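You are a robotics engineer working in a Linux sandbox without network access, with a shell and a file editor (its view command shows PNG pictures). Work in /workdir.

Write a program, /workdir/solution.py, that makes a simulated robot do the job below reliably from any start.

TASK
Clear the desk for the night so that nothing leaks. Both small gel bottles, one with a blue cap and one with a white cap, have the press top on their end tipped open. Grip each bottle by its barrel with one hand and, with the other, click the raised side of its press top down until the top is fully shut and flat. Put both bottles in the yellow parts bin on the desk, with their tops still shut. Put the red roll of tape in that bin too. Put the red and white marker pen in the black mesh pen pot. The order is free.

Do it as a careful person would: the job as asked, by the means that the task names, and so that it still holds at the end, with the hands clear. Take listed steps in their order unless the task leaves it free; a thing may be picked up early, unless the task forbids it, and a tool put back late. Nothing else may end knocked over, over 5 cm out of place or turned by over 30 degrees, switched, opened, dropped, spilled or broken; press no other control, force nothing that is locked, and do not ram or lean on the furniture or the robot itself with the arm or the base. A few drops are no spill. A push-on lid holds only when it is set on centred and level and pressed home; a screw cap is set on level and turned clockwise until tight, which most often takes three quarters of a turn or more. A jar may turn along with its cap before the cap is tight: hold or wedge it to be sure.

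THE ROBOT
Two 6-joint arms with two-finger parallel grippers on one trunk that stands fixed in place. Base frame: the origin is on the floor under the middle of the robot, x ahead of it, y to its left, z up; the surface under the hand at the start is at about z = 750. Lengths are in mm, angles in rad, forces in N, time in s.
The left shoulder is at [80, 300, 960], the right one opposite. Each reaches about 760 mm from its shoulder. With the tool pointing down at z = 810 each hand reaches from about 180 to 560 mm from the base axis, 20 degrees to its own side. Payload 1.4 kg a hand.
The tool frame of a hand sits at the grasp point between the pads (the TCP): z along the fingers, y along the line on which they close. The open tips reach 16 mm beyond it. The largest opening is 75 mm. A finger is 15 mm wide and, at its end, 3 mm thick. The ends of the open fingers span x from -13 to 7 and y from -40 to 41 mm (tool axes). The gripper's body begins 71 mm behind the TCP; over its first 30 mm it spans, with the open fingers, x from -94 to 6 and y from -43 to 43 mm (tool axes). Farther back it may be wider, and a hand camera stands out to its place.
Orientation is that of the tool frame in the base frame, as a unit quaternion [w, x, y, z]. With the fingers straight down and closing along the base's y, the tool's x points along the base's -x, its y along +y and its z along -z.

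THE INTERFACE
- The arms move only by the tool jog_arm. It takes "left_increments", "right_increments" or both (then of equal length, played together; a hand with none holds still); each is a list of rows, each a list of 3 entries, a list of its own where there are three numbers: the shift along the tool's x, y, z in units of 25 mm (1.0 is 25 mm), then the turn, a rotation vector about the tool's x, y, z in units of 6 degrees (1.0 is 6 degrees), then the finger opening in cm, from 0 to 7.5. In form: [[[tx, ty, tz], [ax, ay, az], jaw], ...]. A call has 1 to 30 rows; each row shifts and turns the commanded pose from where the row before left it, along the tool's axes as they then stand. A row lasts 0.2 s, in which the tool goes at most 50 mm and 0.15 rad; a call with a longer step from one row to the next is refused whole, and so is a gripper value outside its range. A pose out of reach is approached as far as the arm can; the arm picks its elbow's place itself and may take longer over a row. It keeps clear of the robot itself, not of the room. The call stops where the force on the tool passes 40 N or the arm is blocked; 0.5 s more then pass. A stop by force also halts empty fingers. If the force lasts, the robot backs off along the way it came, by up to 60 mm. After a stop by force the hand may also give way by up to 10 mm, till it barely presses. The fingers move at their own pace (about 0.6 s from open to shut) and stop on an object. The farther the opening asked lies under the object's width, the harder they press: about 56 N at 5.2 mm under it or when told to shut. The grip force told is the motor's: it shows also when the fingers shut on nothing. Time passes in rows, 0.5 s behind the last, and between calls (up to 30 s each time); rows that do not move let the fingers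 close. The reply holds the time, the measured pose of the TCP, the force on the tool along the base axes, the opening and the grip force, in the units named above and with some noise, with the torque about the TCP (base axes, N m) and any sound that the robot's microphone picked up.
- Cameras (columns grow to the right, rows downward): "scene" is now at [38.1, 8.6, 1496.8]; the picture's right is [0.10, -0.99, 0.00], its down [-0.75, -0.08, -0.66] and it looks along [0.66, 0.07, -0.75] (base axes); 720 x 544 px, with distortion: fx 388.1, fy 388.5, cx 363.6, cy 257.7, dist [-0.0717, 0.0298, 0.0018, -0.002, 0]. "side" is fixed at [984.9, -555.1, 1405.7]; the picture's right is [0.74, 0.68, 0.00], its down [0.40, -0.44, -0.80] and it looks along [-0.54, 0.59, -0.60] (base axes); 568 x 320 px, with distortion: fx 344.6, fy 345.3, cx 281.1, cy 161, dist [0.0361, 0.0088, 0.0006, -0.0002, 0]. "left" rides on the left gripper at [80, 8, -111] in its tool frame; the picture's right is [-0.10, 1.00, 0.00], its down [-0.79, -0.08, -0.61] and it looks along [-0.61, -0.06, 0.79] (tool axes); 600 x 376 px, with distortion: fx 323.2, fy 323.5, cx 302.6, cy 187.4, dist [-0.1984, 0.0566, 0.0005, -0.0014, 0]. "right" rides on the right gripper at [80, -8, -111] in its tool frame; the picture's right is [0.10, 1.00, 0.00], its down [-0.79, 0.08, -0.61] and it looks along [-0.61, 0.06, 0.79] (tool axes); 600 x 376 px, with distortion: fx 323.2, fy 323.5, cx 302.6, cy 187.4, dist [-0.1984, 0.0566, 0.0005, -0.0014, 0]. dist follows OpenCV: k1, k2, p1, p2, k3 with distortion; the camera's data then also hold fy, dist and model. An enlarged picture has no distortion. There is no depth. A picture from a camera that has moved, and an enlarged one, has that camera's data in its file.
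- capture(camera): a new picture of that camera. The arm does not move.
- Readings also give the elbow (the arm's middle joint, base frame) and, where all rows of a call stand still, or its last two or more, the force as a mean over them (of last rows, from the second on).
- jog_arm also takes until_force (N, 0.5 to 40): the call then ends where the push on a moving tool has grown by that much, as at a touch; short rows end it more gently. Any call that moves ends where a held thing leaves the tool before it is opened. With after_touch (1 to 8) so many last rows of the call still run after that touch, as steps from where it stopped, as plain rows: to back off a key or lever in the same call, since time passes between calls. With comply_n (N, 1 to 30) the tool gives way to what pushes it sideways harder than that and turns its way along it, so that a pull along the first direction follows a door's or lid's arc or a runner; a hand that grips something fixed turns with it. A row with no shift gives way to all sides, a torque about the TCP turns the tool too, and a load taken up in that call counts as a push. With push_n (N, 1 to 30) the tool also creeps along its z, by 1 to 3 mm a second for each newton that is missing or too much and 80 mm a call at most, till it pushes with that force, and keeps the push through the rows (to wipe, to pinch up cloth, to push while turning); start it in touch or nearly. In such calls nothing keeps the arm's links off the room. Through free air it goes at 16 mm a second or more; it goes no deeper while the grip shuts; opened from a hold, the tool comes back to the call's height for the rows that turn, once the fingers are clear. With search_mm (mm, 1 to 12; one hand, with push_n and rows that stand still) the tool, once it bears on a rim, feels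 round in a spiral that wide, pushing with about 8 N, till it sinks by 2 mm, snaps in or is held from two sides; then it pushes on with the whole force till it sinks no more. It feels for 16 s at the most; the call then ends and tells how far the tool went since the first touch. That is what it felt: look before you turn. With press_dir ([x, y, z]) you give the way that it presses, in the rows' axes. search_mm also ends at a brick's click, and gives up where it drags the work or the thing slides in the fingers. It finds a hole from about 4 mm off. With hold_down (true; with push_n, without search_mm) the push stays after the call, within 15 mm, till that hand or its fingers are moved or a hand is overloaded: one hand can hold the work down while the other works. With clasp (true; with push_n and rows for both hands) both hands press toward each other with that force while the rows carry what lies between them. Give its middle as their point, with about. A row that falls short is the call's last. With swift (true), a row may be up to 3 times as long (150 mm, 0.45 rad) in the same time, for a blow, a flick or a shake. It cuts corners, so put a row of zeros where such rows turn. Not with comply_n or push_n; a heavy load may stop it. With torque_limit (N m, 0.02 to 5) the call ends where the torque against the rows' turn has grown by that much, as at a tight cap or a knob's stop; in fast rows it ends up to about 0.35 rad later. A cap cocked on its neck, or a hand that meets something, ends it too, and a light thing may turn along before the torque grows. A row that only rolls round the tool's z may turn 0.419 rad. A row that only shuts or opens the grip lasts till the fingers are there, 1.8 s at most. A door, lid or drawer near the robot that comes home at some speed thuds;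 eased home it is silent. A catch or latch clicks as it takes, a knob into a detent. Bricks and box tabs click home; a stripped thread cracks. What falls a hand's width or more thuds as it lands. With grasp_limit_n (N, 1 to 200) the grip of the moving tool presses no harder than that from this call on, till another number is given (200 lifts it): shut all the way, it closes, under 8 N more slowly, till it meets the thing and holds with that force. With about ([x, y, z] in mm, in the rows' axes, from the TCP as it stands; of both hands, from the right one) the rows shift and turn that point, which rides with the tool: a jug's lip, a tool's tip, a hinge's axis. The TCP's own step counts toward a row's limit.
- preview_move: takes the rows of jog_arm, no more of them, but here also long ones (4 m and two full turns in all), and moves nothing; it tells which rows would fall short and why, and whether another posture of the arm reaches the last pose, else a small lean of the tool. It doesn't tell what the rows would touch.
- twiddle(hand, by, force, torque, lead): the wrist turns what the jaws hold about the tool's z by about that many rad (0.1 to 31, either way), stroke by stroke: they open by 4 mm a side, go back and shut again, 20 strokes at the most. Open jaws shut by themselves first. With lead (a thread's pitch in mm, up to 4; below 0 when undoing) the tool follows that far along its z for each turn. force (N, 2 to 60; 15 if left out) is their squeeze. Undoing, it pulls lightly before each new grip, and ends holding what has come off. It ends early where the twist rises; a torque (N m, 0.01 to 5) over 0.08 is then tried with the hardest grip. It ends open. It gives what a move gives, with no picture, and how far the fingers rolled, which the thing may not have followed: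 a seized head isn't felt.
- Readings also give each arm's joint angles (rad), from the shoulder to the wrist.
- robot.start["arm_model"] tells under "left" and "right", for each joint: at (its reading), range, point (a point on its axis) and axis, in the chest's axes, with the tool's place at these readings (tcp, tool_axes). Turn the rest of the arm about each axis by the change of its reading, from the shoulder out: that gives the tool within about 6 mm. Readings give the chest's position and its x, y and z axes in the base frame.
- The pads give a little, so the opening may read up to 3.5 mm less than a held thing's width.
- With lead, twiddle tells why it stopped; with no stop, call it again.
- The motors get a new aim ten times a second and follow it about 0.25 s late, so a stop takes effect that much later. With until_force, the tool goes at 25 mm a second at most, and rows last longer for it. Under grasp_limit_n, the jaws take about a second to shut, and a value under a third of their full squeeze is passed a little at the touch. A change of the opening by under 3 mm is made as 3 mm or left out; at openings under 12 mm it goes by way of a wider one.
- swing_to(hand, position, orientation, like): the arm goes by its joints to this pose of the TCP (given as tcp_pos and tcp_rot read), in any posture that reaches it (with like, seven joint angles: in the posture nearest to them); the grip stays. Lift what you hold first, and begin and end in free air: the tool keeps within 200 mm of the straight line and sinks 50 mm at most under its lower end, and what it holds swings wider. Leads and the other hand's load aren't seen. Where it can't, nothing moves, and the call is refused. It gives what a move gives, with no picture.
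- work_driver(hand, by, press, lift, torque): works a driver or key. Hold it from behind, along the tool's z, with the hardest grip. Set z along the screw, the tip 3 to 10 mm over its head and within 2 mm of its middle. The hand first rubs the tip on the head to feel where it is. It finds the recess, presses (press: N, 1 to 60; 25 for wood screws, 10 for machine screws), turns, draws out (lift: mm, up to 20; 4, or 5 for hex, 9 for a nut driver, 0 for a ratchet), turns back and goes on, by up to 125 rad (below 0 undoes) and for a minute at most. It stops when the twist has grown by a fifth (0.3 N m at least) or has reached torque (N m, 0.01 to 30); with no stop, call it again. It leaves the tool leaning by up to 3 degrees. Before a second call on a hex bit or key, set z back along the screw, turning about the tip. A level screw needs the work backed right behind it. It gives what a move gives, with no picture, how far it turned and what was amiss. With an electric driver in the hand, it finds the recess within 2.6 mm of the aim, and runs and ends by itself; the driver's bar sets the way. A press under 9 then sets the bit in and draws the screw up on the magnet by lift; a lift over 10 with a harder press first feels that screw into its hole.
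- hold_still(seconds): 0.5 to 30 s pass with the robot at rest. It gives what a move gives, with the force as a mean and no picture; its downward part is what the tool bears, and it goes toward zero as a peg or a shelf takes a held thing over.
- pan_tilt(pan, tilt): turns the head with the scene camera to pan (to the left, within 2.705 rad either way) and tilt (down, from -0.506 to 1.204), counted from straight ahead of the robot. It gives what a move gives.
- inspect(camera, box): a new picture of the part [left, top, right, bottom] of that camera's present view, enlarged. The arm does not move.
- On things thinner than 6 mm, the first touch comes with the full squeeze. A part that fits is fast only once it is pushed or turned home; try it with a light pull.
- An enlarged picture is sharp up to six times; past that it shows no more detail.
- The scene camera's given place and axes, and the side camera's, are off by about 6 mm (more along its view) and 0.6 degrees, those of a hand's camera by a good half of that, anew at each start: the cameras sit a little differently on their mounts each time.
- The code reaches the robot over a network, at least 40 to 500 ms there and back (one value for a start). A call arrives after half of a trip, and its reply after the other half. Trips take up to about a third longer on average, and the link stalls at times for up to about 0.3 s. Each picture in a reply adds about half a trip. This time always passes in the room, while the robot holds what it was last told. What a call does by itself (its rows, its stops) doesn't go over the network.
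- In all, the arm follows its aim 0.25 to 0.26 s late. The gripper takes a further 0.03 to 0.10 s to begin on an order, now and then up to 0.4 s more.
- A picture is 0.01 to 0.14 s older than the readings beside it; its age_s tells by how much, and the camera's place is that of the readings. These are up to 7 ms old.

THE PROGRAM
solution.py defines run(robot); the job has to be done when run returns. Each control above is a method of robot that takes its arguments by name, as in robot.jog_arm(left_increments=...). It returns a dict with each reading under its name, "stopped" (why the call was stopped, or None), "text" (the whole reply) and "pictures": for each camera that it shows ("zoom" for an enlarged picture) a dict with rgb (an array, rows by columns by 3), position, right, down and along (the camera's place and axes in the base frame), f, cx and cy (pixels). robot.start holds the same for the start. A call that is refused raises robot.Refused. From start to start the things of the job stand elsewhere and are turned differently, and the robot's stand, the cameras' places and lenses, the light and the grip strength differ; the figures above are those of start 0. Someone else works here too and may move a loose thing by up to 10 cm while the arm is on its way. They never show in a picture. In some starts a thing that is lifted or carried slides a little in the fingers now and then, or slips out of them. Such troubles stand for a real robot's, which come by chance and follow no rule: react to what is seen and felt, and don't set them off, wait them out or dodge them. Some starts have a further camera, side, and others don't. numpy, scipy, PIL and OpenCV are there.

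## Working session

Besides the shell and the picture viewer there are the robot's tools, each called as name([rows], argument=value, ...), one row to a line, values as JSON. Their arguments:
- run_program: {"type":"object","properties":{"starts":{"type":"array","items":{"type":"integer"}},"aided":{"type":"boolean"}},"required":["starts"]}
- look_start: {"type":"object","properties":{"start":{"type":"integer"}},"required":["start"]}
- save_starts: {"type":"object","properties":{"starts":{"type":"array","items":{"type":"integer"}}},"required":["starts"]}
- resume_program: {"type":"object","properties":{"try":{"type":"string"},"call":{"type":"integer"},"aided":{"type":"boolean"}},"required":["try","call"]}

Start 0 reads:
clock: 0.0
left_tcp_pos: [396.9, 297.8, 885.2]
left_tcp_rot: [0.0, 0.004, 1.0, -0.003]
left_force: [-0.2, 0.1, 0.1]
left_ft_torque: [-0.02, -0.02, 0.01]
left_grip_width: 75.0
left_gripper_force: 0.1
left_joint angles: [0.003, 0.466, 0.0, 1.628, 1.049, 1.566, -0.005]
left_elbow: [199.0, 299.0, 1196.0]
right_tcp_pos: [398.4, -299.4, 884.3]
right_tcp_rot: [0.003, -0.004, 1.0, -0.003]
right_force: [-0.5, 0.3, -0.7]
right_ft_torque: [0.02, -0.02, 0.01]
right_grip_width: 75.0
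right_gripper_force: 0.0
right_joint angles: [0.005, 0.468, 0.0, 1.627, 1.042, 1.578, -0.003]
right_elbow: [199.1, -299.0, 1195.8]
chest position: [-0.0, -0.1, 960.1]
chest axes: [[1.0, 0.0, 0.0], [0.0, 1.0, 0.0], [0.0, 0.0, 1.0]]
head pan, tilt: [0.103, 0.85]
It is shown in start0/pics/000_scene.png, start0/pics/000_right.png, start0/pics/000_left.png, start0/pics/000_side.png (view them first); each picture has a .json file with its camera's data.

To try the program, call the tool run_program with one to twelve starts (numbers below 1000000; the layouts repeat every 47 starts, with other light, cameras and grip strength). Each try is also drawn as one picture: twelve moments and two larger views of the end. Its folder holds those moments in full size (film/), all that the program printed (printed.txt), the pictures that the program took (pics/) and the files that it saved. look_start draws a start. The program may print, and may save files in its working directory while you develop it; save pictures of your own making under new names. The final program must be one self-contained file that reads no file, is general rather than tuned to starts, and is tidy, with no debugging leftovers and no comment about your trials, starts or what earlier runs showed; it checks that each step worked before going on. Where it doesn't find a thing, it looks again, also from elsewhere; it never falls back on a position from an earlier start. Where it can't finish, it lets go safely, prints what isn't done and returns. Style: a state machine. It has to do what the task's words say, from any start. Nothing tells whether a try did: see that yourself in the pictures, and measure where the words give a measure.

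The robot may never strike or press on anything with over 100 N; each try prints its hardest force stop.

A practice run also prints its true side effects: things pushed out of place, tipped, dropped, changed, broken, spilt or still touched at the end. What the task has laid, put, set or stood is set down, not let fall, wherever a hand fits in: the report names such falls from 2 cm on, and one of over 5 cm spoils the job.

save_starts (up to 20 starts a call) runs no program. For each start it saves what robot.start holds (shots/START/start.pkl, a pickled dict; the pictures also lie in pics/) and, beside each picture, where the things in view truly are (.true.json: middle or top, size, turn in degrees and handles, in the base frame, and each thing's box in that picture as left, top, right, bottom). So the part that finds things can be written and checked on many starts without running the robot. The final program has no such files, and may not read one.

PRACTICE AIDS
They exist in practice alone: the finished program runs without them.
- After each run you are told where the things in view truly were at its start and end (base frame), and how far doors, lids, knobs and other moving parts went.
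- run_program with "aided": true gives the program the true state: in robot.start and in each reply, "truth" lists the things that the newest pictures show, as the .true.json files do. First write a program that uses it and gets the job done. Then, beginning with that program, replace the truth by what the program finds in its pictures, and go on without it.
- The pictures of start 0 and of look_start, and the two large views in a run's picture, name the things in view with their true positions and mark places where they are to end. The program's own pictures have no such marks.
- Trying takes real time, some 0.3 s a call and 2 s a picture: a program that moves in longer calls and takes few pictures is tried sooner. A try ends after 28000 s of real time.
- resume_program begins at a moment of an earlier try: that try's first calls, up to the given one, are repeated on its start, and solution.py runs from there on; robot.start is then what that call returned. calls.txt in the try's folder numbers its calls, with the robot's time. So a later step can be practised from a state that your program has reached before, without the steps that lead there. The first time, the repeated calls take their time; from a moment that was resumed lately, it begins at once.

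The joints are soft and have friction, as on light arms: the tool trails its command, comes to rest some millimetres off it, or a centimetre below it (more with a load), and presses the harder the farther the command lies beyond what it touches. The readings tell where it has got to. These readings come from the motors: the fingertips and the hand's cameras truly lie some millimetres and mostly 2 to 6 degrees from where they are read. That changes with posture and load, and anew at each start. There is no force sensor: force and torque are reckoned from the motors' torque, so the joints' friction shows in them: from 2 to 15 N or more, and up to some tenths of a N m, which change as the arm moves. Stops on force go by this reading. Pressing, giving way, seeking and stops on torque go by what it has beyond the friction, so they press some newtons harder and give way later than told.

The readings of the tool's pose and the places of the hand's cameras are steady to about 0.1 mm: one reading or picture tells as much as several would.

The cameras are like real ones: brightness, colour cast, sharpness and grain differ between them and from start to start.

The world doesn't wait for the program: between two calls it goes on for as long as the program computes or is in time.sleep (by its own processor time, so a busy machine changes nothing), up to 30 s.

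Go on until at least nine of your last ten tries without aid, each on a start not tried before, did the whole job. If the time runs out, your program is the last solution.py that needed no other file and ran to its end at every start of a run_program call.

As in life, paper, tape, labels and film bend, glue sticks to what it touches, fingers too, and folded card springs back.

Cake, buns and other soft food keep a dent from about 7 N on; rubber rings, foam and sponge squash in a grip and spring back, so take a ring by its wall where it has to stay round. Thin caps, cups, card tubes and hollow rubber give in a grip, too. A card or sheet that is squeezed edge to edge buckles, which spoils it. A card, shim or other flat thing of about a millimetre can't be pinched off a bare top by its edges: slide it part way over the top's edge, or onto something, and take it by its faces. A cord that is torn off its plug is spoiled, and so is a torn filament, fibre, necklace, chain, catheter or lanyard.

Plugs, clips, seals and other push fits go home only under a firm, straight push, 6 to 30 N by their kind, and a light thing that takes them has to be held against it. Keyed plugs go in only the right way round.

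```bash
cd /workdir; ls -laR . | head -50; cat start0/pics/*.json; nproc; free -g; python3 -c "import numpy, scipy, cv2, PIL; print(numpy.__version__, scipy.__version__, cv2.__version__, PIL.__version__)"; python3 --version
```

```text
.:
total 16
drwxr-xr-x  4 agent agent 4096 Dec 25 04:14 .
drwxr-xr-x 22 root  root  4096 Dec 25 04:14 ..
drwxr-xr-x  2 agent agent 4096 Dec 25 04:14 pics
drwxr-xr-x  3 agent agent 4096 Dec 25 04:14 start0

./pics:
total 8
drwxr-xr-x 2 agent agent 4096 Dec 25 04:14 .
drwxr-xr-x 4 agent agent 4096 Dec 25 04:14 ..

./start0:
total 12
drwxr-xr-x 3 agent agent 4096 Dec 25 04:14 .
drwxr-xr-x 4 agent agent 4096 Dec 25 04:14 ..
drwxr-xr-x 2 agent agent 4096 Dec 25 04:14 pics

./start0/pics:
total 1444
drwxr-xr-x 2 agent agent   4096 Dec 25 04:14 .
drwxr-xr-x 3 agent agent   4096 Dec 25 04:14 ..
-rw-r--r-- 1 agent agent    274 Jan  1  1970 000_left.json
-rw-r--r-- 1 agent agent 286676 Jan  1  1970 000_left.png
-rw-r--r-- 1 agent agent    275 Jan  1  1970 000_right.json
-rw-r--r-- 1 agent agent 293711 Jan  1  1970 000_right.png
-rw-r--r-- 1 agent agent    270 Jan  1  1970 000_scene.json
-rw-r--r-- 1 agent agent 592902 Jan  1  1970 000_scene.png
-rw-r--r-- 1 agent agent    274 Jan  1  1970 000_side.json
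-rw-r--r-- 1 agent agent 278452 Jan  1  1970 000_side.png
{"position": [317.3, 306.9, 996.6], "right": [0.1091, 0.994, -0.005], "down": [0.7861, -0.0831, 0.6125], "along": [0.6084, -0.0707, -0.7904], "f": 323.2, "cx": 302.6, "cy": 187.4, "fy": 323.5, "dist": [-0.1984, 0.0566, 0.0005, -0.0014, 0], "model": "radial", "age_s": 0.043}{"position": [317.5, -306.9, 994.7], "right": [-0.1041, 0.9945, -0.0062], "down": [0.7831, 0.0859, 0.6159], "along": [0.613, 0.0593, -0.7878], "f": 323.2, "cx": 302.6, "cy": 187.4, "fy": 323.5, "dist": [-0.1984, 0.0566, 0.0005, -0.0014, 0], "model": "radial", "age_s": 0.025}{"position": [38.1, 8.6, 1496.8], "right": [0.1021, -0.9948, 0.0], "down": [-0.747, -0.0767, -0.6604], "along": [0.6569, 0.0675, -0.7509], "f": 388.1, "cx": 363.6, "cy": 257.7, "fy": 388.5, "dist": [-0.0717, 0.0298, 0.0018, -0.002, 0], "model": "radial", "age_s": 0.022}{"position": [984.9, -555.1, 1405.7], "right": [0.7373, 0.6755, 0.0], "down": [0.4048, -0.4419, -0.8006], "along": [-0.5408, 0.5903, -0.5993], "f": 344.6, "cx": 281.1, "cy": 161.0, "fy": 345.3, "dist": [0.0361, 0.0088, 0.0006, -0.0002, 0], "model": "radial", "age_s": 0.031}2
               total        used        free      shared  buff/cache   available
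Mem:               3           0           3           0           0           3
Swap:              0           0           0
2.3.5 1.16.1 4.12.0 12.3.0
Python 3.13.15
```

View /workdir/start0/pics/000_scene.png

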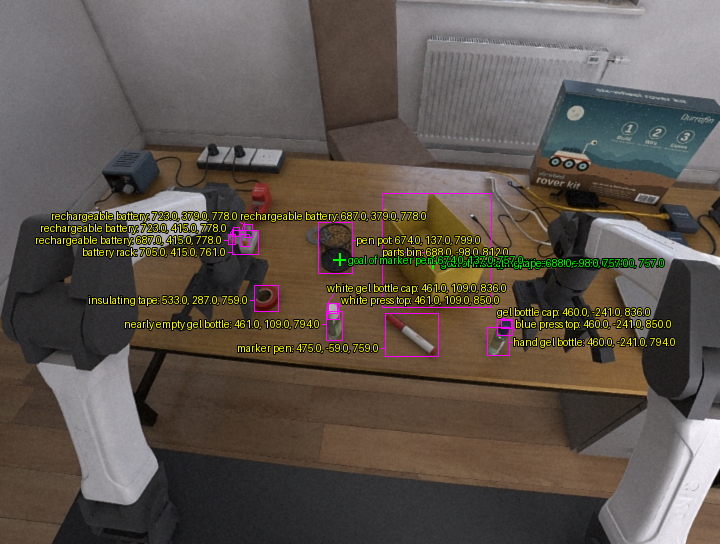

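View /workdir/start0/pics/000_right.png

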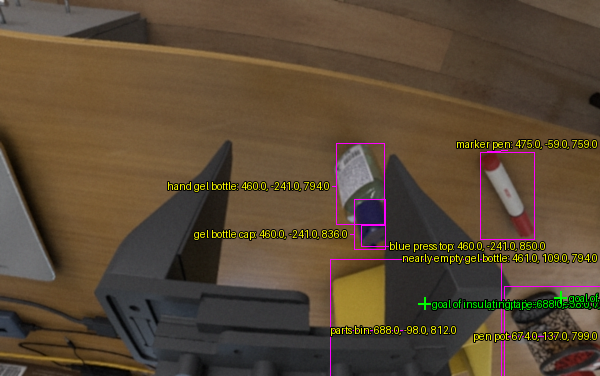

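View /workdir/start0/pics/000_left.png

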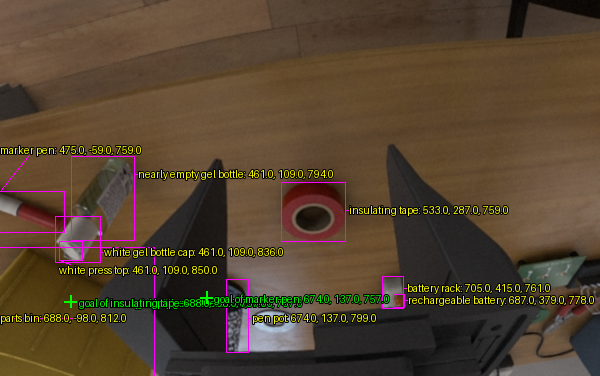

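View /workdir/start0/pics/000_side.png

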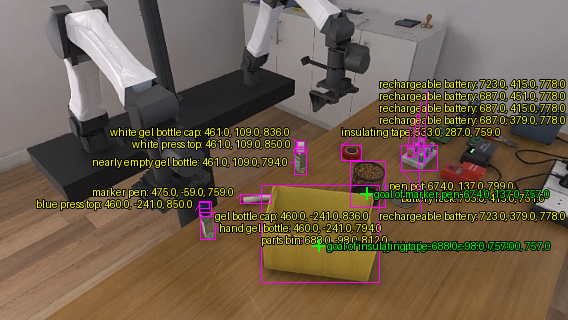

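save_starts(starts=[0,1,2,3,4,5,6,7,8,9,10,11,12,13,14,15,16,17,18,19])

```text
shots/0: start.pkl, pics/000_scene.true.json, pics/000_right.true.json, pics/000_left.true.json, pics/000_side.true.json
shots/1: start.pkl, pics/000_scene.true.json, pics/000_right.true.json, pics/000_left.true.json, pics/000_side.true.json
shots/2: start.pkl, pics/000_scene.true.json, pics/000_right.true.json, pics/000_left.true.json, pics/000_side.true.json
shots/3: start.pkl, pics/000_scene.true.json, pics/000_right.true.json, pics/000_left.true.json, pics/000_side.true.json
shots/4: start.pkl, pics/000_scene.true.json, pics/000_right.true.json, pics/000_left.true.json, pics/000_side.true.json
shots/5: start.pkl, pics/000_scene.true.json, pics/000_right.true.json, pics/000_left.true.json, pics/000_side.true.json
shots/6: start.pkl, pics/000_scene.true.json, pics/000_right.true.json, pics/000_left.true.json, pics/000_side.true.json
shots/7: start.pkl, pics/000_scene.true.json, pics/000_right.true.json, pics/000_left.true.json, pics/000_side.true.json
shots/8: start.pkl, pics/000_scene.true.json, pics/000_right.true.json, pics/000_left.true.json, pics/000_side.true.json
shots/9: start.pkl, pics/000_scene.true.json, pics/000_right.true.json, pics/000_left.true.json, pics/000_side.true.json
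shots/10: start.pkl, pics/000_scene.true.json, pics/000_right.true.json, pics/000_left.true.json, pics/000_side.true.json
shots/11: start.pkl, pics/000_scene.true.json, pics/000_right.true.json, pics/000_left.true.json, pics/000_side.true.json
shots/12: start.pkl, pics/000_scene.true.json, pics/000_right.true.json, pics/000_left.true.json, pics/000_side.true.json
shots/13: start.pkl, pics/000_scene.true.json, pics/000_right.true.json, pics/000_left.true.json, pics/000_side.true.json
shots/14: start.pkl, pics/000_scene.true.json, pics/000_right.true.json, pics/000_left.true.json, pics/000_side.true.json
shots/15: start.pkl, pics/000_scene.true.json, pics/000_right.true.json, pics/000_left.true.json, pics/000_side.true.json
shots/16: start.pkl, pics/000_scene.true.json, pics/000_right.true.json, pics/000_left.true.json, pics/000_side.true.json
shots/17: start.pkl, pics/000_scene.true.json, pics/000_right.true.json, pics/000_left.true.json, pics/000_side.true.json
shots/18: start.pkl, pics/000_scene.true.json, pics/000_right.true.json, pics/000_left.true.json, pics/000_side.true.json
shots/19: start.pkl, pics/000_scene.true.json, pics/000_right.true.json, pics/000_left.true.json, pics/000_side.true.json
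```

```bash
cd /workdir; cat shots/0/pics/000_scene.true.json | python3 -m json.tool | tr -d ' \n' | sed 's/},{/\n/g'; echo; python3 -c "
import pickle
s=pickle.load(open('shots/0/start.pkl','rb'))
for k,v in s.items():
    if k=='pictures':
        for c,p in v.items():
            print(c,{a:(b if a!='rgb' else b.shape) for a,b in p.items()})
    else: print(k,':',v)
"
```

```text
{"time_s":0.0,"things":[{"name":"handgelbottle","centre":[460.0,-241.0,794.0],"size":[38.0,25.0,89.0],"yaw":152.0,"tilt":0,"foot_top_z":[750.0,839.0],"box":[487,327,509,355]
"name":"bluepresstop","centre":[460.0,-241.0,850.0],"handles":[[463.0,-234.0,849.0]],"moves":"turns","axis":[-0.88,0.47,0.0],"pivot":[460.0,-241.0,849.0],"now":20.0,"shut_open":[0.0,20.0],"box":[501,320,511,328]
"name":"partsbin","centre":[688.0,-98.0,812.0],"size":[150.0,235.0,125.0],"yaw":123.0,"tilt":0,"foot_top_z":[750.0,875.0],"handles":[[784.0,-35.0,815.0]],"box":[382,193,491,307]
"name":"nearlyemptygelbottle","centre":[461.0,109.0,794.0],"size":[38.0,25.0,89.0],"yaw":-15.0,"tilt":0,"foot_top_z":[750.0,839.0],"box":[326,311,342,340]
"name":"whitepresstop","centre":[461.0,109.0,850.0],"handles":[[459.0,102.0,849.0]],"moves":"turns","axis":[0.96,-0.27,0.0],"pivot":[461.0,109.0,849.0],"now":20.0,"shut_open":[0.0,20.0],"box":[328,303,337,313]
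"name":"insulatingtape","centre":[533.0,287.0,759.0],"size":[62.0,62.0,19.0],"yaw":-173.0,"tilt":0,"foot_top_z":[750.0,769.0],"box":[254,285,278,311]
"name":"markerpen","centre":[475.0,-59.0,759.0],"size":[135.0,20.0,18.0],"yaw":53.0,"tilt":0,"foot_top_z":[750.0,768.0],"box":[385,313,438,356]
"name":"penpot","centre":[674.0,137.0,799.0],"size":[80.0,80.0,98.0],"yaw":102.0,"tilt":0,"foot_top_z":[750.0,848.0],"box":[318,222,352,273]
"name":"gelbottlecap","centre":[460.0,-241.0,836.0],"size":[23.0,23.0,20.0],"yaw":152.0,"tilt":0,"foot_top_z":[826.0,846.0],"box":[497,319,512,335]
"name":"whitegelbottlecap","centre":[461.0,109.0,836.0],"size":[23.0,23.0,20.0],"yaw":-15.0,"tilt":0,"foot_top_z":[826.0,846.0],"box":[327,303,339,319]
"name":"rechargeablebattery","centre":[687.0,379.0,778.0],"size":[14.0,14.0,50.0],"yaw":95.0,"tilt":0,"foot_top_z":[753.0,803.0],"box":[240,234,249,246]
"name":"rechargeablebattery","centre":[687.0,415.0,778.0],"size":[14.0,14.0,50.0],"yaw":58.0,"tilt":0,"foot_top_z":[753.0,803.0],"box":[228,234,235,244]
"name":"rechargeablebattery","centre":[687.0,451.0,778.0],"size":[14.0,14.0,50.0],"yaw":21.0,"tilt":0,"foot_top_z":[753.0,803.0]
"name":"batteryrack","centre":[705.0,415.0,761.0],"size":[108.0,70.0,22.0],"yaw":-90.0,"tilt":0,"foot_top_z":[750.0,772.0],"box":[232,230,258,254]
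"name":"rechargeablebattery","centre":[723.0,379.0,778.0],"size":[14.0,14.0,50.0],"yaw":-16.0,"tilt":0,"foot_top_z":[753.0,803.0],"box":[244,224,252,237]
"name":"rechargeablebattery","centre":[723.0,415.0,778.0],"size":[14.0,14.0,50.0],"yaw":-53.0,"tilt":0,"foot_top_z":[753.0,803.0],"box":[233,227,239,236]}]}
stopped : None
text : clock: 0.0
left_tcp_pos: [396.9, 297.8, 885.2]
left_tcp_rot: [0.0, 0.004, 1.0, -0.003]
left_force: [-0.2, 0.1, 0.1]
left_ft_torque: [-0.02, -0.02, 0.01]
left_grip_width: 75.0
left_gripper_force: 0.1
left_joint angles: [0.003, 0.466, 0.0, 1.628, 1.049, 1.566, -0.005]
left_elbow: [199.0, 299.0, 1196.0]
right_tcp_pos: [398.4, -299.4, 884.3]
right_tcp_rot: [0.003, -0.004, 1.0, -0.003]
right_force: [-0.5, 0.3, -0.7]
right_ft_torque: [0.02, -0.02, 0.01]
right_grip_width: 75.0
right_gripper_force: 0.0
right_joint angles: [0.005, 0.468, 0.0, 1.627, 1.042, 1.578, -0.003]
right_elbow: [199.1, -299.0, 1195.8]
chest position: [-0.0, -0.1, 960.1]
chest axes: [[1.0, 0.0, 0.0], [0.0, 1.0, 0.0], [0.0, 0.0, 1.0]]
head pan, tilt: [0.103, 0.85]
clock : 0.0
left_tcp_pos : [396.9, 297.8, 885.2]
left_tcp_rot : [0.0, 0.004, 1.0, -0.003]
left_force : [-0.2, 0.1, 0.1]
left_ft_torque : [-0.02, -0.02, 0.01]
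left_grip_width : 75.0
left_gripper_force : 0.1
left_joint angles : [0.003, 0.466, 0.0, 1.628, 1.049, 1.566, -0.005]
left_elbow : [199.0, 299.0, 1196.0]
right_tcp_pos : [398.4, -299.4, 884.3]
right_tcp_rot : [0.003, -0.004, 1.0, -0.003]
right_force : [-0.5, 0.3, -0.7]
right_ft_torque : [0.02, -0.02, 0.01]
right_grip_width : 75.0
right_gripper_force : 0.0
right_joint angles : [0.005, 0.468, 0.0, 1.627, 1.042, 1.578, -0.003]
right_elbow : [199.1, -299.0, 1195.8]
chest position : [-0.0, -0.1, 960.1]
chest axes : [[1.0, 0.0, 0.0], [0.0, 1.0, 0.0], [0.0, 0.0, 1.0]]
head pan, tilt : [0.103, 0.85]
scene {'position': array([  38.1,    8.6, 1496.8]), 'right': array([ 0.1021, -0.9948,  0.    ]), 'down': array([-0.747 , -0.0767, -0.6604]), 'along': array([ 0.6569,  0.0675, -0.7509]), 'f': 388.1, 'cx': 363.6, 'cy': 257.7, 'fy': 388.5, 'dist': array([-0.0717,  0.0298,  0.0018, -0.002 ,  0.    ]), 'model': 'radial', 'age_s': 0.022, 'rgb': (544, 720, 3)}
right {'position': array([ 317.5, -306.9,  994.7]), 'right': array([-0.1041,  0.9945, -0.0062]), 'down': array([0.7831, 0.0859, 0.6159]), 'along': array([ 0.613 ,  0.0593, -0.7878]), 'f': 323.2, 'cx': 302.6, 'cy': 187.4, 'fy': 323.5, 'dist': array([-0.1984,  0.0566,  0.0005, -0.0014,  0.    ]), 'model': 'radial', 'age_s': 0.025, 'rgb': (376, 600, 3)}
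left {'position': array([317.3, 306.9, 996.6]), 'right': array([ 0.1091,  0.994 , -0.005 ]), 'down': array([ 0.7861, -0.0831,  0.6125]), 'along': array([ 0.6084, -0.0707, -0.7904]), 'f': 323.2, 'cx': 302.6, 'cy': 187.4, 'fy': 323.5, 'dist': array([-0.1984,  0.0566,  0.0005, -0.0014,  0.    ]), 'model': 'radial', 'age_s': 0.043, 'rgb': (376, 600, 3)}
side {'position': array([ 984.9, -555.1, 1405.7]), 'right': array([0.7373, 0.6755, 0.    ]), 'down': array([ 0.4048, -0.4419, -0.8006]), 'along': array([-0.5408,  0.5903, -0.5993]), 'f': 344.6, 'cx': 281.1, 'cy': 161.0, 'fy': 345.3, 'dist': array([ 0.0361,  0.0088,  0.0006, -0.0002,  0.    ]), 'model': 'radial', 'age_s': 0.031, 'rgb': (320, 568, 3)}
arm_model : {'left': {'at': [0.00401, 0.46565, 0.0, 1.62752, 1.04859, 1.56504, -0.00541], 'range': [[-2.58309, 3.01942], [-1.53589, 2.05949], [0.0, 0.0], [0.03491, 3.05433], [-1.53589, 1.53589], [0.03491, 3.10669], [-2.05949, 2.05949]], 'point': [[60.0, 300.0, -40.9], [80.0, 299.9, 0.0], [80.0, 299.9, 0.0], [198.5, 299.4, 235.9], [440.8, 298.4, 165.6], [480.3, 298.3, 91.6], [440.8, 298.2, 56.3]], 'axis': [[0.0, 0.0, -1.0], [0.0041, 1.0, 0.0], [0.0, 0.0, 0.0], [0.0041, 1.0, 0.0], [0.0041, 1.0, 0.0], [1.0, -0.0041, -0.0002], [0.0002, 0.0058, 1.0]], 'slides': [False, False, False, False, False, False, False], 'tcp': [396.7, 297.9, -74.7], 'tool_axes': [[-1.0, 0.0095, 0.0002], [0.0095, 0.9999, -0.0058], [-0.0002, -0.0058, -1.0]]}, 'right': {'at': [0.00593, 0.46775, 0.0, 1.62717, 1.04109, 1.57725, -0.00262], 'range': [[-2.58309, 3.01942], [-1.53589, 2.05949], [0.0, 0.0], [0.03491, 3.05433], [-1.53589, 1.53589], [0.03491, 3.10669], [-2.05949, 2.05949]], 'point': [[60.0, -300.0, -40.9], [80.0, -299.9, 0.0], [80.0, -299.9, 0.0], [199.0, -299.2, 235.6], [441.2, -297.7, 164.9], [481.1, -297.5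, 91.1], [441.8, -298.0, 55.6]], 'axis': [[0.0, 0.0, 1.0], [-0.0059, 1.0, 0.0], [0.0, 0.0, 0.0], [-0.0059, 1.0, 0.0], [-0.0059, 1.0, 0.0], [-1.0, -0.0059, -0.0054], [0.0054, -0.0065, -1.0]], 'slides': [False, False, False, False, False, False, False], 'tcp': [398.5, -299.2, -75.6], 'tool_axes': [[-1.0, -0.0085, -0.0054], [-0.0085, 0.9999, -0.0065], [0.0054, -0.0065, -1.0]]}}
```

```bash
cd /workdir; mkdir -p dev view; cat > dev/summ.py <<'E'
import json,glob,pickle,sys,os
for n in sorted(int(x) for x in os.listdir('shots')):
    th={}
    for f in glob.glob(f'shots/{n}/pics/*.true.json'):
        for t in json.load(open(f))['things']: th[t['name']]=t
    s=pickle.load(open(f'shots/{n}/start.pkl','rb'))
    def d(k):
        t=th.get(k)
        if not t: return '   none'
        c=t['centre']; return f"({c[0]:.0f},{c[1]:.0f},{c[2]:.0f}) y{t['yaw']:.0f} t{t['tilt']}"
    main=['hand gel bottle','nearly empty gel bottle','marker pen','insulating tape','pen pot','parts bin']
    print(n,' | '.join(d(k) for k in main))
    print('     ',list(s['pictures']), s['pictures']['scene']['rgb'].shape,s['pictures']['left']['rgb'].shape, s['head pan, tilt'], s['chest position'], s['left_tcp_pos'],[k for k in th if k not in main and 'cap' not in k and 'press' not in k])
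E
python3 dev/summ.py
python3 - <<'E'
from PIL import Image
for g in range(0,20,6):
    ims=[Image.open(f'/workdir/shots/{n}/pics/000_scene.png') for n in range(g,min(20,g+6))]
    W=Image.new('RGB',(720*3,544*2))
    for i,im in enumerate(ims): W.paste(im,((i%3)*720,(i//3)*544))
    W.save(f'/workdir/view/sc{g}.png')
E
```

```text
0 (460,-241,794) y152 t0 | (461,109,794) y-15 t0 | (475,-59,759) y53 t0 | (533,287,759) y-173 t0 | (674,137,799) y102 t0 | (688,-98,812) y123 t0
      ['scene', 'right', 'left', 'side'] (544, 720, 3) (376, 600, 3) [0.103, 0.85] [-0.0, -0.1, 960.1] [396.9, 297.8, 885.2] ['rechargeable battery', 'battery rack']
1 (649,-68,794) y-81 t0 | (554,38,794) y31 t0 | (427,139,759) y110 t0 | (309,268,759) y-160 t0 | (479,348,799) y-145 t0 | (781,249,812) y93 t0
      ['scene', 'right', 'left', 'side'] (544, 720, 3) (376, 600, 3) [0.332, 0.853] [0.2, -0.0, 959.9] [396.9, 301.5, 884.5] ['rechargeable battery', 'battery rack', 'test button']
2 (623,-177,794) y-107 t0 | (523,-75,794) y4 t0 | (611,-54,759) y-32 t0 | (373,92,759) y-117 t0 | (534,267,799) y-124 t0 | (795,98,812) y125 t0
      ['scene', 'right', 'left', 'side'] (544, 720, 3) (376, 600, 3) [0.293, 0.997] [0.1, 0.1, 960.1] [397.2, 298.5, 884.9] ['rechargeable battery', 'battery rack', 'test button']
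3 (556,-57,794) y2 t0 | (396,164,794) y-28 t0 | (410,48,759) y-23 t0 | (296,132,759) y-15 t0 | (571,296,799) y171 t0 | (645,83,812) y36 t0
      ['scene', 'right', 'left', 'side'] (544, 720, 3) (376, 600, 3) [0.129, 1.042] [-0.0, -0.0, 959.9] [398.7, 298.1, 885.2] ['rechargeable battery', 'battery rack']
4 (700,-68,794) y-42 t0 | (453,120,794) y64 t0 | (597,88,759) y-32 t0 | (324,236,759) y-39 t0 | (511,357,799) y83 t0 | (739,264,812) y36 t0
      ['scene', 'right', 'left', 'side'] (544, 720, 3) (376, 600, 3) [0.168, 0.855] [0.0, -0.1, 960.2] [397.9, 302.9, 885.1] ['rechargeable battery', 'battery rack']
5 (637,-177,794) y-101 t0 | (520,81,794) y110 t0 | (586,-70,759) y58 t0 | (305,175,759) y-93 t0 | (430,130,799) y-108 t0 | (657,192,812) y-114 t0
      ['scene', 'right', 'left', 'side'] (544, 720, 3) (376, 600, 3) [0.056, 0.983] [0.0, -0.0, 960.1] [398.3, 301.2, 885.5] ['rechargeable battery', 'battery rack', 'large steel washer']
6 (706,-83,794) y-97 t0 | (538,155,794) y-129 t0 | (579,47,759) y-71 t0 | (473,209,759) y97 t0 | (607,349,799) y35 t0 | (812,266,812) y-163 t0
      ['scene', 'right', 'left', 'side'] (544, 720, 3) (376, 600, 3) [-0.075, 0.906] [0.0, 0.1, 959.8] [398.9, 298.1, 885.3] ['rechargeable battery', 'battery rack', 'test button']
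7 (566,-253,794) y79 t0 | (513,36,794) y167 t0 | (413,-91,759) y-44 t0 | (315,50,759) y-35 t0 | (459,296,799) y-79 t0 | (681,87,812) y-157 t0
      ['scene', 'right', 'left', 'side'] (544, 720, 3) (376, 600, 3) [-0.042, 0.869] [-0.1, -0.1, 960.0] [399.2, 301.1, 885.2] ['rechargeable battery', 'battery rack', 'test button']
8 (588,-148,794) y143 t0 | (433,10,794) y86 t0 | (493,-83,759) y-136 t0 | (272,130,759) y-12 t0 | (483,120,799) y-109 t0 | (712,56,812) y-14 t0
      ['scene', 'right', 'left', 'side'] (544, 720, 3) (376, 600, 3) [-0.047, 1.063] [0.1, -0.0, 960.0] [394.4, 297.5, 888.6] ['rechargeable battery', 'large steel washer', 'battery rack']
9 (591,-105,794) y169 t0 | (416,-38,794) y65 t0 | (644,57,759) y105 t0 | (383,233,759) y-180 t0 | (610,225,799) y-120 t0 | (795,200,812) y129 t0
      ['scene', 'right', 'left', 'side'] (544, 720, 3) (376, 600, 3) [0.103, 1.016] [-0.0, -0.2, 960.1] [397.6, 302.3, 885.7] ['rechargeable battery', 'battery rack', 'test button']
10 (625,-116,794) y137 t0 | (549,109,794) y48 t0 | (581,-31,759) y-84 t0 | (437,17,759) y-5 t0 | (483,202,799) y107 t0 | (748,163,812) y34 t0
      ['scene', 'right', 'left', 'side'] (544, 720, 3) (376, 600, 3) [0.394, 0.932] [-0.0, 0.2, 960.1] [397.9, 300.9, 886.0] ['rechargeable battery', 'battery rack', 'large steel washer']
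11 (501,-117,794) y134 t0 | (419,112,794) y172 t0 | (432,-47,759) y-14 t0 | (334,221,759) y144 t0 | (580,318,799) y32 t0 | (689,67,812) y-46 t0
      ['scene', 'right', 'left', 'side'] (544, 720, 3) (376, 600, 3) [0.194, 0.834] [-0.0, -0.0, 960.0] [393.7, 297.3, 888.4] ['rechargeable battery', 'battery rack']
12 (678,-110,794) y-117 t0 | (488,-31,794) y-65 t0 | (583,-222,759) y-36 t0 | (297,93,759) y-167 t0 | (518,66,799) y-44 t0 | (688,115,812) y-129 t0
      ['scene', 'right', 'left', 'side'] (544, 720, 3) (376, 600, 3) [-0.068, 0.906] [0.0, -0.2, 960.0] [397.3, 302.2, 884.9] ['rechargeable battery', 'battery rack', 'test button']
13 (721,-21,794) y101 t0 | (552,69,794) y128 t0 | (655,-33,759) y-43 t0 | (429,272,759) y79 t0 | (549,391,799) y-105 t0 | (800,279,812) y116 t0
      ['scene', 'right', 'left', 'side'] (544, 720, 3) (376, 600, 3) [0.113, 0.735] [-0.1, 0.0, 960.0] [399.2, 300.8, 885.0] ['rechargeable battery', 'battery rack', 'test button', 'battery tester', 'battery tester lid']
14 (684,-195,794) y-54 t0 | (469,-21,794) y-149 t0 | (580,-83,759) y-47 t0 | (431,93,759) y88 t0 | (404,221,799) y139 t0 | (711,65,812) y-6 t0
      ['scene', 'right', 'left', 'side'] (544, 720, 3) (376, 600, 3) [0.058, 0.82] [-0.1, -0.1, 959.9] [397.0, 302.6, 885.6] ['rechargeable battery', 'large steel washer', 'battery rack']
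15 (721,-97,794) y-63 t0 | (519,116,794) y-78 t0 | (591,20,759) y-103 t0 | (416,168,759) y129 t0 | (686,379,799) y52 t0 | (795,243,812) y-49 t0
      ['scene', 'right', 'left', 'side'] (544, 720, 3) (376, 600, 3) [0.246, 0.798] [0.1, 0.1, 960.2] [398.3, 302.0, 884.8] ['rechargeable battery', 'test button', 'battery rack', 'battery tester lid']
16 (431,-203,794) y95 t0 | (410,93,794) y116 t0 | (361,7,759) y8 t0 | (418,224,759) y-73 t0 | (516,16,799) y46 t0 | (803,-111,812) y-82 t0
      ['scene', 'right', 'left', 'side'] (544, 720, 3) (376, 600, 3) [0.122, 0.995] [-0.1, -0.0, 960.0] [396.7, 300.6, 884.2] ['rechargeable battery', 'battery rack']
17 (614,-90,794) y10 t0 | (553,174,794) y-91 t0 | (718,-23,759) y-23 t0 | (496,79,759) y-98 t0 | (593,293,799) y149 t0 | (781,158,812) y133 t0
      ['scene', 'right', 'left', 'side'] (544, 720, 3) (376, 600, 3) [-0.014, 0.794] [-0.0, -0.0, 960.0] [393.9, 300.1, 887.7] ['rechargeable battery', 'battery rack']
18 (317,-174,794) y-20 t0 | (336,80,794) y-135 t0 | (452,-229,759) y-74 t0 | (458,184,759) y144 t0 | (602,62,799) y87 t0 | (758,-132,812) y-67 t0
      ['scene', 'right', 'left', 'side'] (544, 720, 3) (376, 600, 3) [-0.202, 0.894] [-0.0, 0.0, 960.2] [397.9, 299.2, 884.7] ['rechargeable battery', 'battery rack']
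19 (676,-65,794) y139 t0 | (542,58,794) y49 t0 | (646,24,759) y-125 t0 | (334,206,759) y167 t0 | (592,238,799) y-112 t0 | (808,345,812) y178 t0
      ['scene', 'right', 'left', 'side'] (544, 720, 3) (376, 600, 3) [0.26, 0.862] [0.1, 0.1, 960.1] [397.1, 300.1, 885.5] ['rechargeable battery', 'battery rack', 'test button', 'battery tester', 'battery tester lid']
```

View /workdir/view/sc0.png

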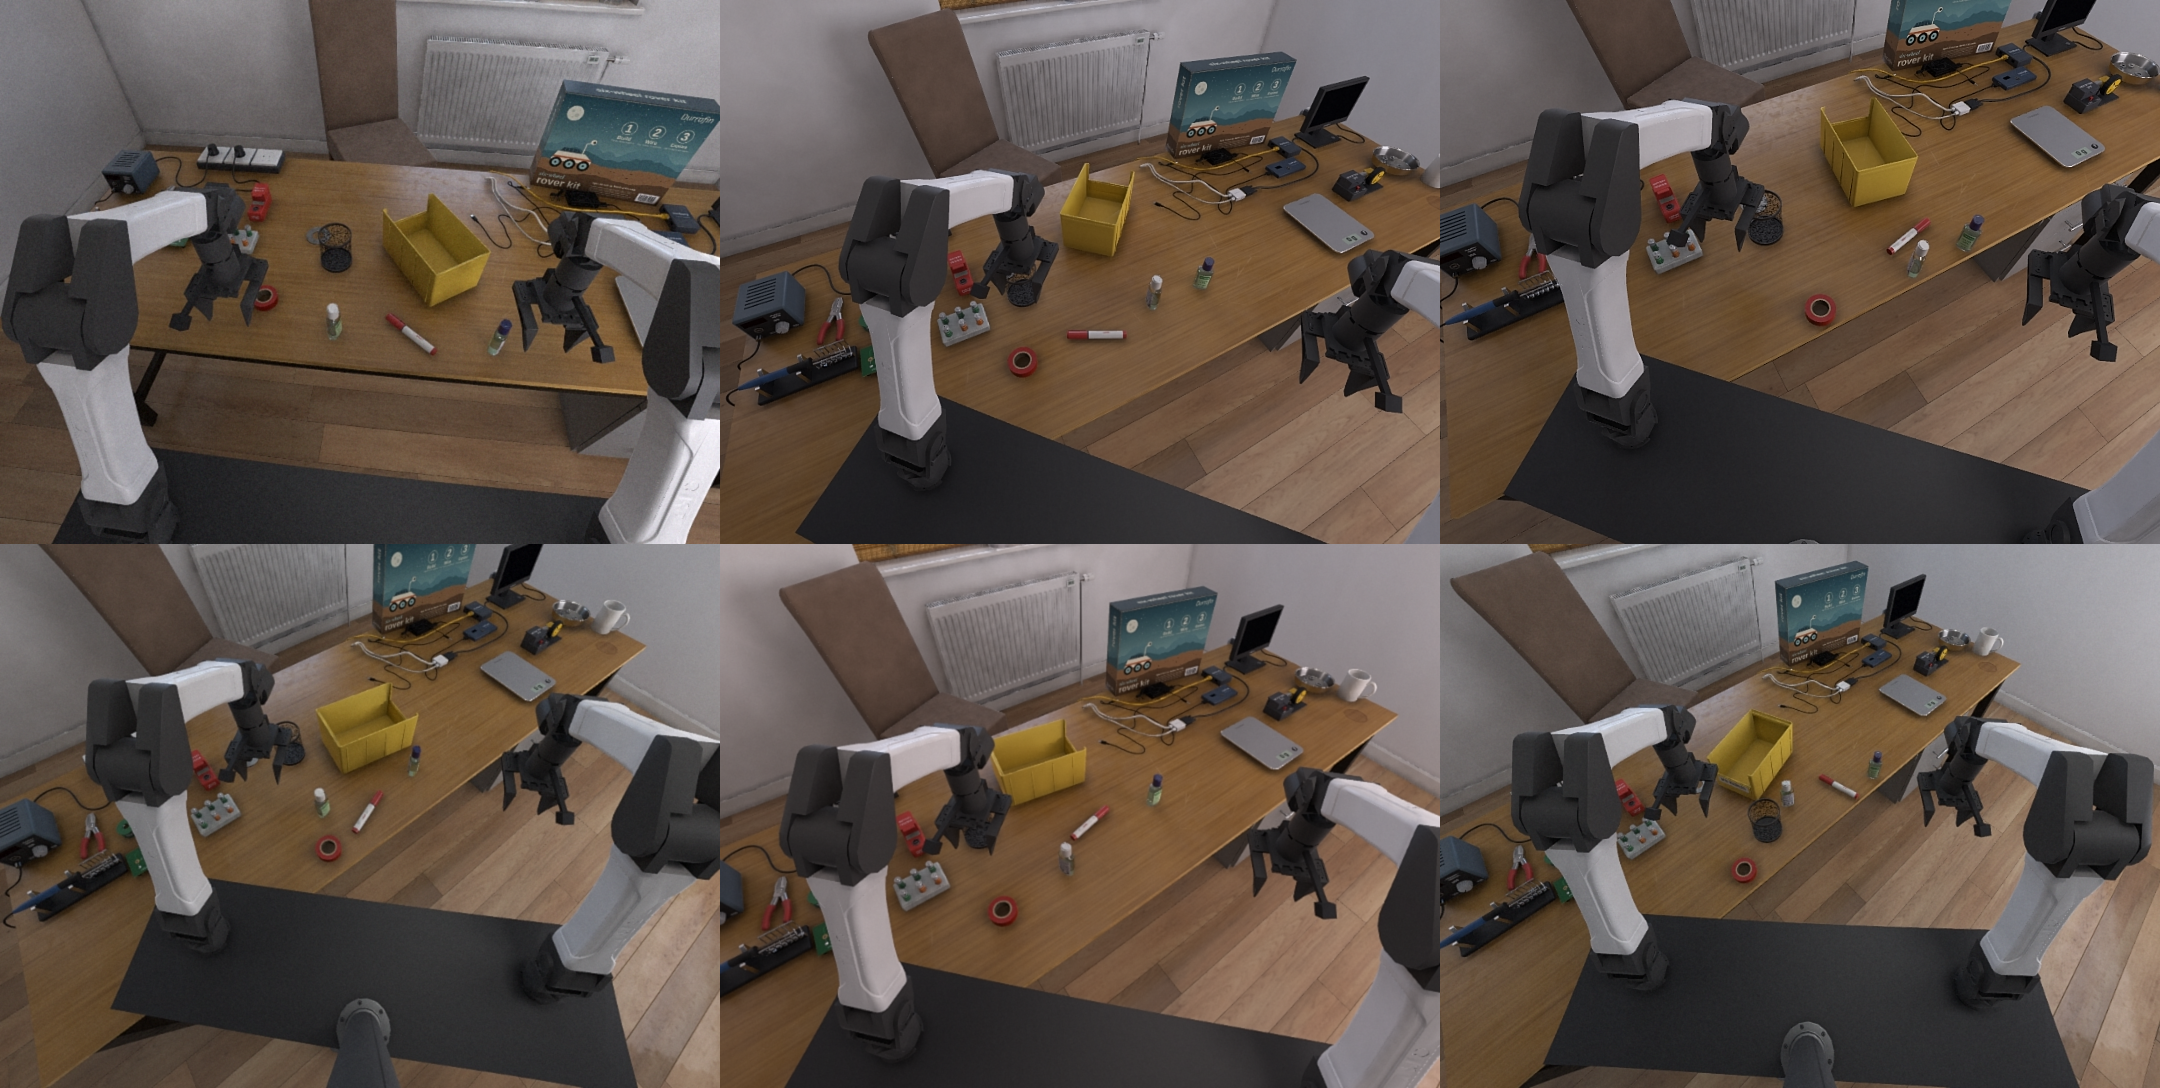

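save_starts(starts=[20,21,22,23,24,25,26,27,28,29,30,31,32,33,34,35,36,37,38,39])

```text
shots/20: start.pkl, pics/000_scene.true.json, pics/000_right.true.json, pics/000_left.true.json, pics/000_side.true.json
shots/21: start.pkl, pics/000_scene.true.json, pics/000_right.true.json, pics/000_left.true.json, pics/000_side.true.json
shots/22: start.pkl, pics/000_scene.true.json, pics/000_right.true.json, pics/000_left.true.json, pics/000_side.true.json
shots/23: start.pkl, pics/000_scene.true.json, pics/000_right.true.json, pics/000_left.true.json, pics/000_side.true.json
shots/24: start.pkl, pics/000_scene.true.json, pics/000_right.true.json, pics/000_left.true.json, pics/000_side.true.json
shots/25: start.pkl, pics/000_scene.true.json, pics/000_right.true.json, pics/000_left.true.json, pics/000_side.true.json
shots/26: start.pkl, pics/000_scene.true.json, pics/000_right.true.json, pics/000_left.true.json, pics/000_side.true.json
shots/27: start.pkl, pics/000_scene.true.json, pics/000_right.true.json, pics/000_left.true.json, pics/000_side.true.json
shots/28: start.pkl, pics/000_scene.true.json, pics/000_right.true.json, pics/000_left.true.json, pics/000_side.true.json
shots/29: start.pkl, pics/000_scene.true.json, pics/000_right.true.json, pics/000_left.true.json, pics/000_side.true.json
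shots/30: start.pkl, pics/000_scene.true.json, pics/000_right.true.json, pics/000_left.true.json, pics/000_side.true.json
shots/31: start.pkl, pics/000_scene.true.json, pics/000_right.true.json, pics/000_left.true.json, pics/000_side.true.json
shots/32: start.pkl, pics/000_scene.true.json, pics/000_right.true.json, pics/000_left.true.json, pics/000_side.true.json
shots/33: start.pkl, pics/000_scene.true.json, pics/000_right.true.json, pics/000_left.true.json, pics/000_side.true.json
shots/34: start.pkl, pics/000_scene.true.json, pics/000_right.true.json, pics/000_left.true.json, pics/000_side.true.json
shots/35: start.pkl, pics/000_scene.true.json, pics/000_right.true.json, pics/000_left.true.json, pics/000_side.true.json
shots/36: start.pkl, pics/000_scene.true.json, pics/000_right.true.json, pics/000_left.true.json, pics/000_side.true.json
shots/37: start.pkl, pics/000_scene.true.json, pics/000_right.true.json, pics/000_left.true.json, pics/000_side.true.json
shots/38: start.pkl, pics/000_scene.true.json, pics/000_right.true.json, pics/000_left.true.json, pics/000_side.true.json
shots/39: start.pkl, pics/000_scene.true.json, pics/000_right.true.json, pics/000_left.true.json, pics/000_side.true.json
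```

save_starts(starts=[40,41,42,43,44,45,46,47,48,49,94,95])

```text
shots/40: start.pkl, pics/000_scene.true.json, pics/000_right.true.json, pics/000_left.true.json, pics/000_side.true.json
shots/41: start.pkl, pics/000_scene.true.json, pics/000_right.true.json, pics/000_left.true.json, pics/000_side.true.json
shots/42: start.pkl, pics/000_scene.true.json, pics/000_right.true.json, pics/000_left.true.json, pics/000_side.true.json
shots/43: start.pkl, pics/000_scene.true.json, pics/000_right.true.json, pics/000_left.true.json, pics/000_side.true.json
shots/44: start.pkl, pics/000_scene.true.json, pics/000_right.true.json, pics/000_left.true.json, pics/000_side.true.json
shots/45: start.pkl, pics/000_scene.true.json, pics/000_right.true.json, pics/000_left.true.json, pics/000_side.true.json
shots/46: start.pkl, pics/000_scene.true.json, pics/000_right.true.json, pics/000_left.true.json, pics/000_side.true.json
shots/47: start.pkl, pics/000_scene.true.json, pics/000_right.true.json, pics/000_left.true.json, pics/000_side.true.json
shots/48: start.pkl, pics/000_scene.true.json, pics/000_right.true.json, pics/000_left.true.json, pics/000_side.true.json
shots/49: start.pkl, pics/000_scene.true.json, pics/000_right.true.json, pics/000_left.true.json, pics/000_side.true.json
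shots/94: start.pkl, pics/000_scene.true.json, pics/000_right.true.json, pics/000_left.true.json, pics/000_side.true.json
shots/95: start.pkl, pics/000_scene.true.json, pics/000_right.true.json, pics/000_left.true.json, pics/000_side.true.json
```

```bash
cd /workdir; python3 dev/summ.py | grep -v '^  ' | tail -32 | sed 's/ t0//g; s/,794)/)/g; s/,759)/)/g; s/,799)/)/g; s/,812)/)/g'
cat > dev/common.py <<'E'
import json,glob,pickle,os,numpy as np
def truth(n):
    th={}
    for f in glob.glob(f'/workdir/shots/{n}/pics/*.true.json'):
        for t in json.load(open(f))['things']: th[t['name']]=t
    return th
def start(n): return pickle.load(open(f'/workdir/shots/{n}/start.pkl','rb'))
E
python3 - <<'E'
import sys; sys.path.insert(0,'/workdir/dev')
from common import *
import cv2
W=np.full((4*420,6*360,3),255,np.uint8)
W2=W.copy()
for n in range(47):
    th=truth(n)
    im=(W if n<24 else W2); k=n%24
    ox,oy=(k%6)*360,(k//6)*420
    def P(x,y): return (int(ox+190-y*0.36),int(oy+400-x*0.36))
    cv2.rectangle(im,(ox,oy),(ox+359,oy+419),(200,200,200))
    cv2.putText(im,str(n),(ox+5,oy+20),0,0.7,(0,0,0),2)
    for s in (1,-1):
        cv2.circle(im,P(60,300*s),5,(0,0,0),-1); cv2.circle(im,P(60,300*s),int(780*.36),(225,225,225),1)
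    col={'hand gel bottle':(255,0,0),'nearly empty gel bottle':(120,120,120),'marker pen':(0,0,255),'insulating tape':(0,0,160),'pen pot':(0,0,0),'parts bin':(0,180,220),'battery rack':(0,160,0)}
    for k_,c in col.items():
        if k_ not in th: print(n,'missing',k_); continue
        t=th[k_]; a=np.radians(t['yaw']); R=np.array([[np.cos(a),-np.sin(a)],[np.sin(a),np.cos(a)]])
        sx,sy=t['size'][:2]
        if k_ in('pen pot','insulating tape'): cv2.circle(im,P(*t['centre'][:2]),int(sx*.18),c,2); continue
        pts=[P(*(np.array(t['centre'][:2])+R@np.array([i*sx/2,j*sy/2]))) for i,j in((1,1),(1,-1),(-1,-1),(-1,1))]
        cv2.polylines(im,[np.array(pts)],True,c,2)
        if k_=='parts bin':
            h=t['handles'][0]; cv2.circle(im,P(h[0],h[1]),4,c,-1)
cv2.imwrite('/workdir/view/lay1.png',W);cv2.imwrite('/workdir/view/lay2.png',W2)
E
```

```text
20 (634,-199) y-10 | (404,16) y58 | (629,-92) y24 | (386,153) y18 | (601,315) y128 | (798,247) y-52
21 (542,-157) y-33 | (313,121) y88 | (605,-63) y136 | (207,269) y-51 | (392,276) y-159 | (786,138) y-38
22 (687,-127) y120 | (545,166) y8 | (485,-6) y-177 | (380,241) y46 | (631,359) y-28 | (727,167) y-52
23 (692,-3) y-94 | (375,84) y-106 | (523,58) y-28 | (339,310) y44 | (578,235) y-84 | (808,187) y-41
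24 (445,-192) y-52 | (575,80) y-127 | (496,-36) y99 | (416,347) y-7 | (666,169) y179 | (715,-52) y97
25 (634,83) y-75 | (438,233) y-113 | (490,-8) y-58 | (308,337) y-139 | (491,369) y-19 | (760,303) y53
26 (701,-164) y-122 | (435,4) y129 | (514,-121) y121 | (364,76) y68 | (431,182) y-80 | (642,91) y172
27 (580,-96) y52 | (471,141) y-170 | (466,-15) y-30 | (337,340) y115 | (373,196) y29 | (689,112) y-124
28 (670,-60) y96 | (499,52) y-13 | (435,33) y143 | (340,291) y-168 | (523,242) y-101 | (733,190) y146
29 (721,-46) y-71 | (494,-46) y96 | (560,13) y-70 | (294,107) y-1 | (395,180) y-89 | (741,228) y-125
30 (670,-117) y-117 | (586,107) y-143 | (499,97) y129 | (471,231) y-27 | (540,445) y-169 | (798,283) y115
31 (617,-36) y89 | (389,154) y143 | (518,1) y15 | (332,209) y-70 | (633,357) y121 | (747,255) y-51
32 (532,-93) y156 | (571,103) y13 | (482,62) y-12 | (349,286) y70 | (521,332) y1 | (751,225) y61
33 (663,-167) y67 | (455,28) y-127 | (525,41) y138 | (461,161) y88 | (573,284) y-154 | (826,315) y-154
34 (420,-172) y-15 | (487,106) y-121 | (452,-46) y-28 | (458,197) y155 | (656,105) y148 | (700,-104) y-104
35 (768,-198) y12 | (433,-91) y54 | (517,-185) y121 | (292,155) y-126 | (513,42) y149 | (689,24) y-45
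36 (683,-249) y176 | (431,-54) y119 | (559,-177) y143 | (364,231) y-55 | (556,50) y-148 | (732,165) y-71
37 (458,-248) y7 | (360,101) y-164 | (397,-9) y-13 | (495,291) y95 | (591,124) y165 | (724,-63) y-63
38 (585,-146) y-102 | (472,48) y178 | (561,1) y96 | (264,279) y-148 | (576,368) y-124 | (698,162) y71
39 (716,-175) y96 | (598,35) y-52 | (566,-69) y7 | (381,207) y88 | (629,343) y-33 | (834,243) y-126
40 (704,-161) y25 | (410,8) y-3 | (563,-6) y-8 | (286,172) y123 | (424,226) y33 | (697,164) y-165
41 (628,-177) y-150 | (534,165) y-174 | (551,-63) y129 | (338,153) y70 | (573,252) y52 | (815,198) y-170
42 (732,-120) y43 | (514,173) y35 | (617,-87) y134 | (354,316) y121 | (473,366) y-10 | (752,110) y-151
43 (722,-159) y-114 | (564,16) y60 | (623,-97) y7 | (458,76) y-120 | (656,260) y37 | (803,146) y-12
44 (536,-76) y-93 | (435,-18) y86 | (623,-32) y87 | (395,248) y141 | (575,100) y-44 | (812,174) y-123
45 (722,-103) y99 | (614,-41) y32 | (665,0) y-45 | (494,142) y124 | (561,354) y156 | (728,160) y10
46 (694,-114) y-60 | (461,129) y131 | (569,-22) y3 | (390,211) y79 | (564,254) y-35 | (815,310) y53
47 (460,-241) y152 | (461,109) y-15 | (475,-59) y53 | (533,287) y-173 | (674,137) y102 | (688,-98) y123
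48 (649,-68) y-81 | (554,38) y31 | (427,139) y110 | (309,268) y-160 | (479,348) y-145 | (781,249) y93
49 (623,-177) y-107 | (523,-75) y4 | (611,-54) y-32 | (373,92) y-117 | (534,267) y-124 | (795,98) y125
94 (460,-241) y152 | (461,109) y-15 | (475,-59) y53 | (533,287) y-173 | (674,137) y102 | (688,-98) y123
95 (649,-68) y-81 | (554,38) y31 | (427,139) y110 | (309,268) y-160 | (479,348) y-145 | (781,249) y93
```

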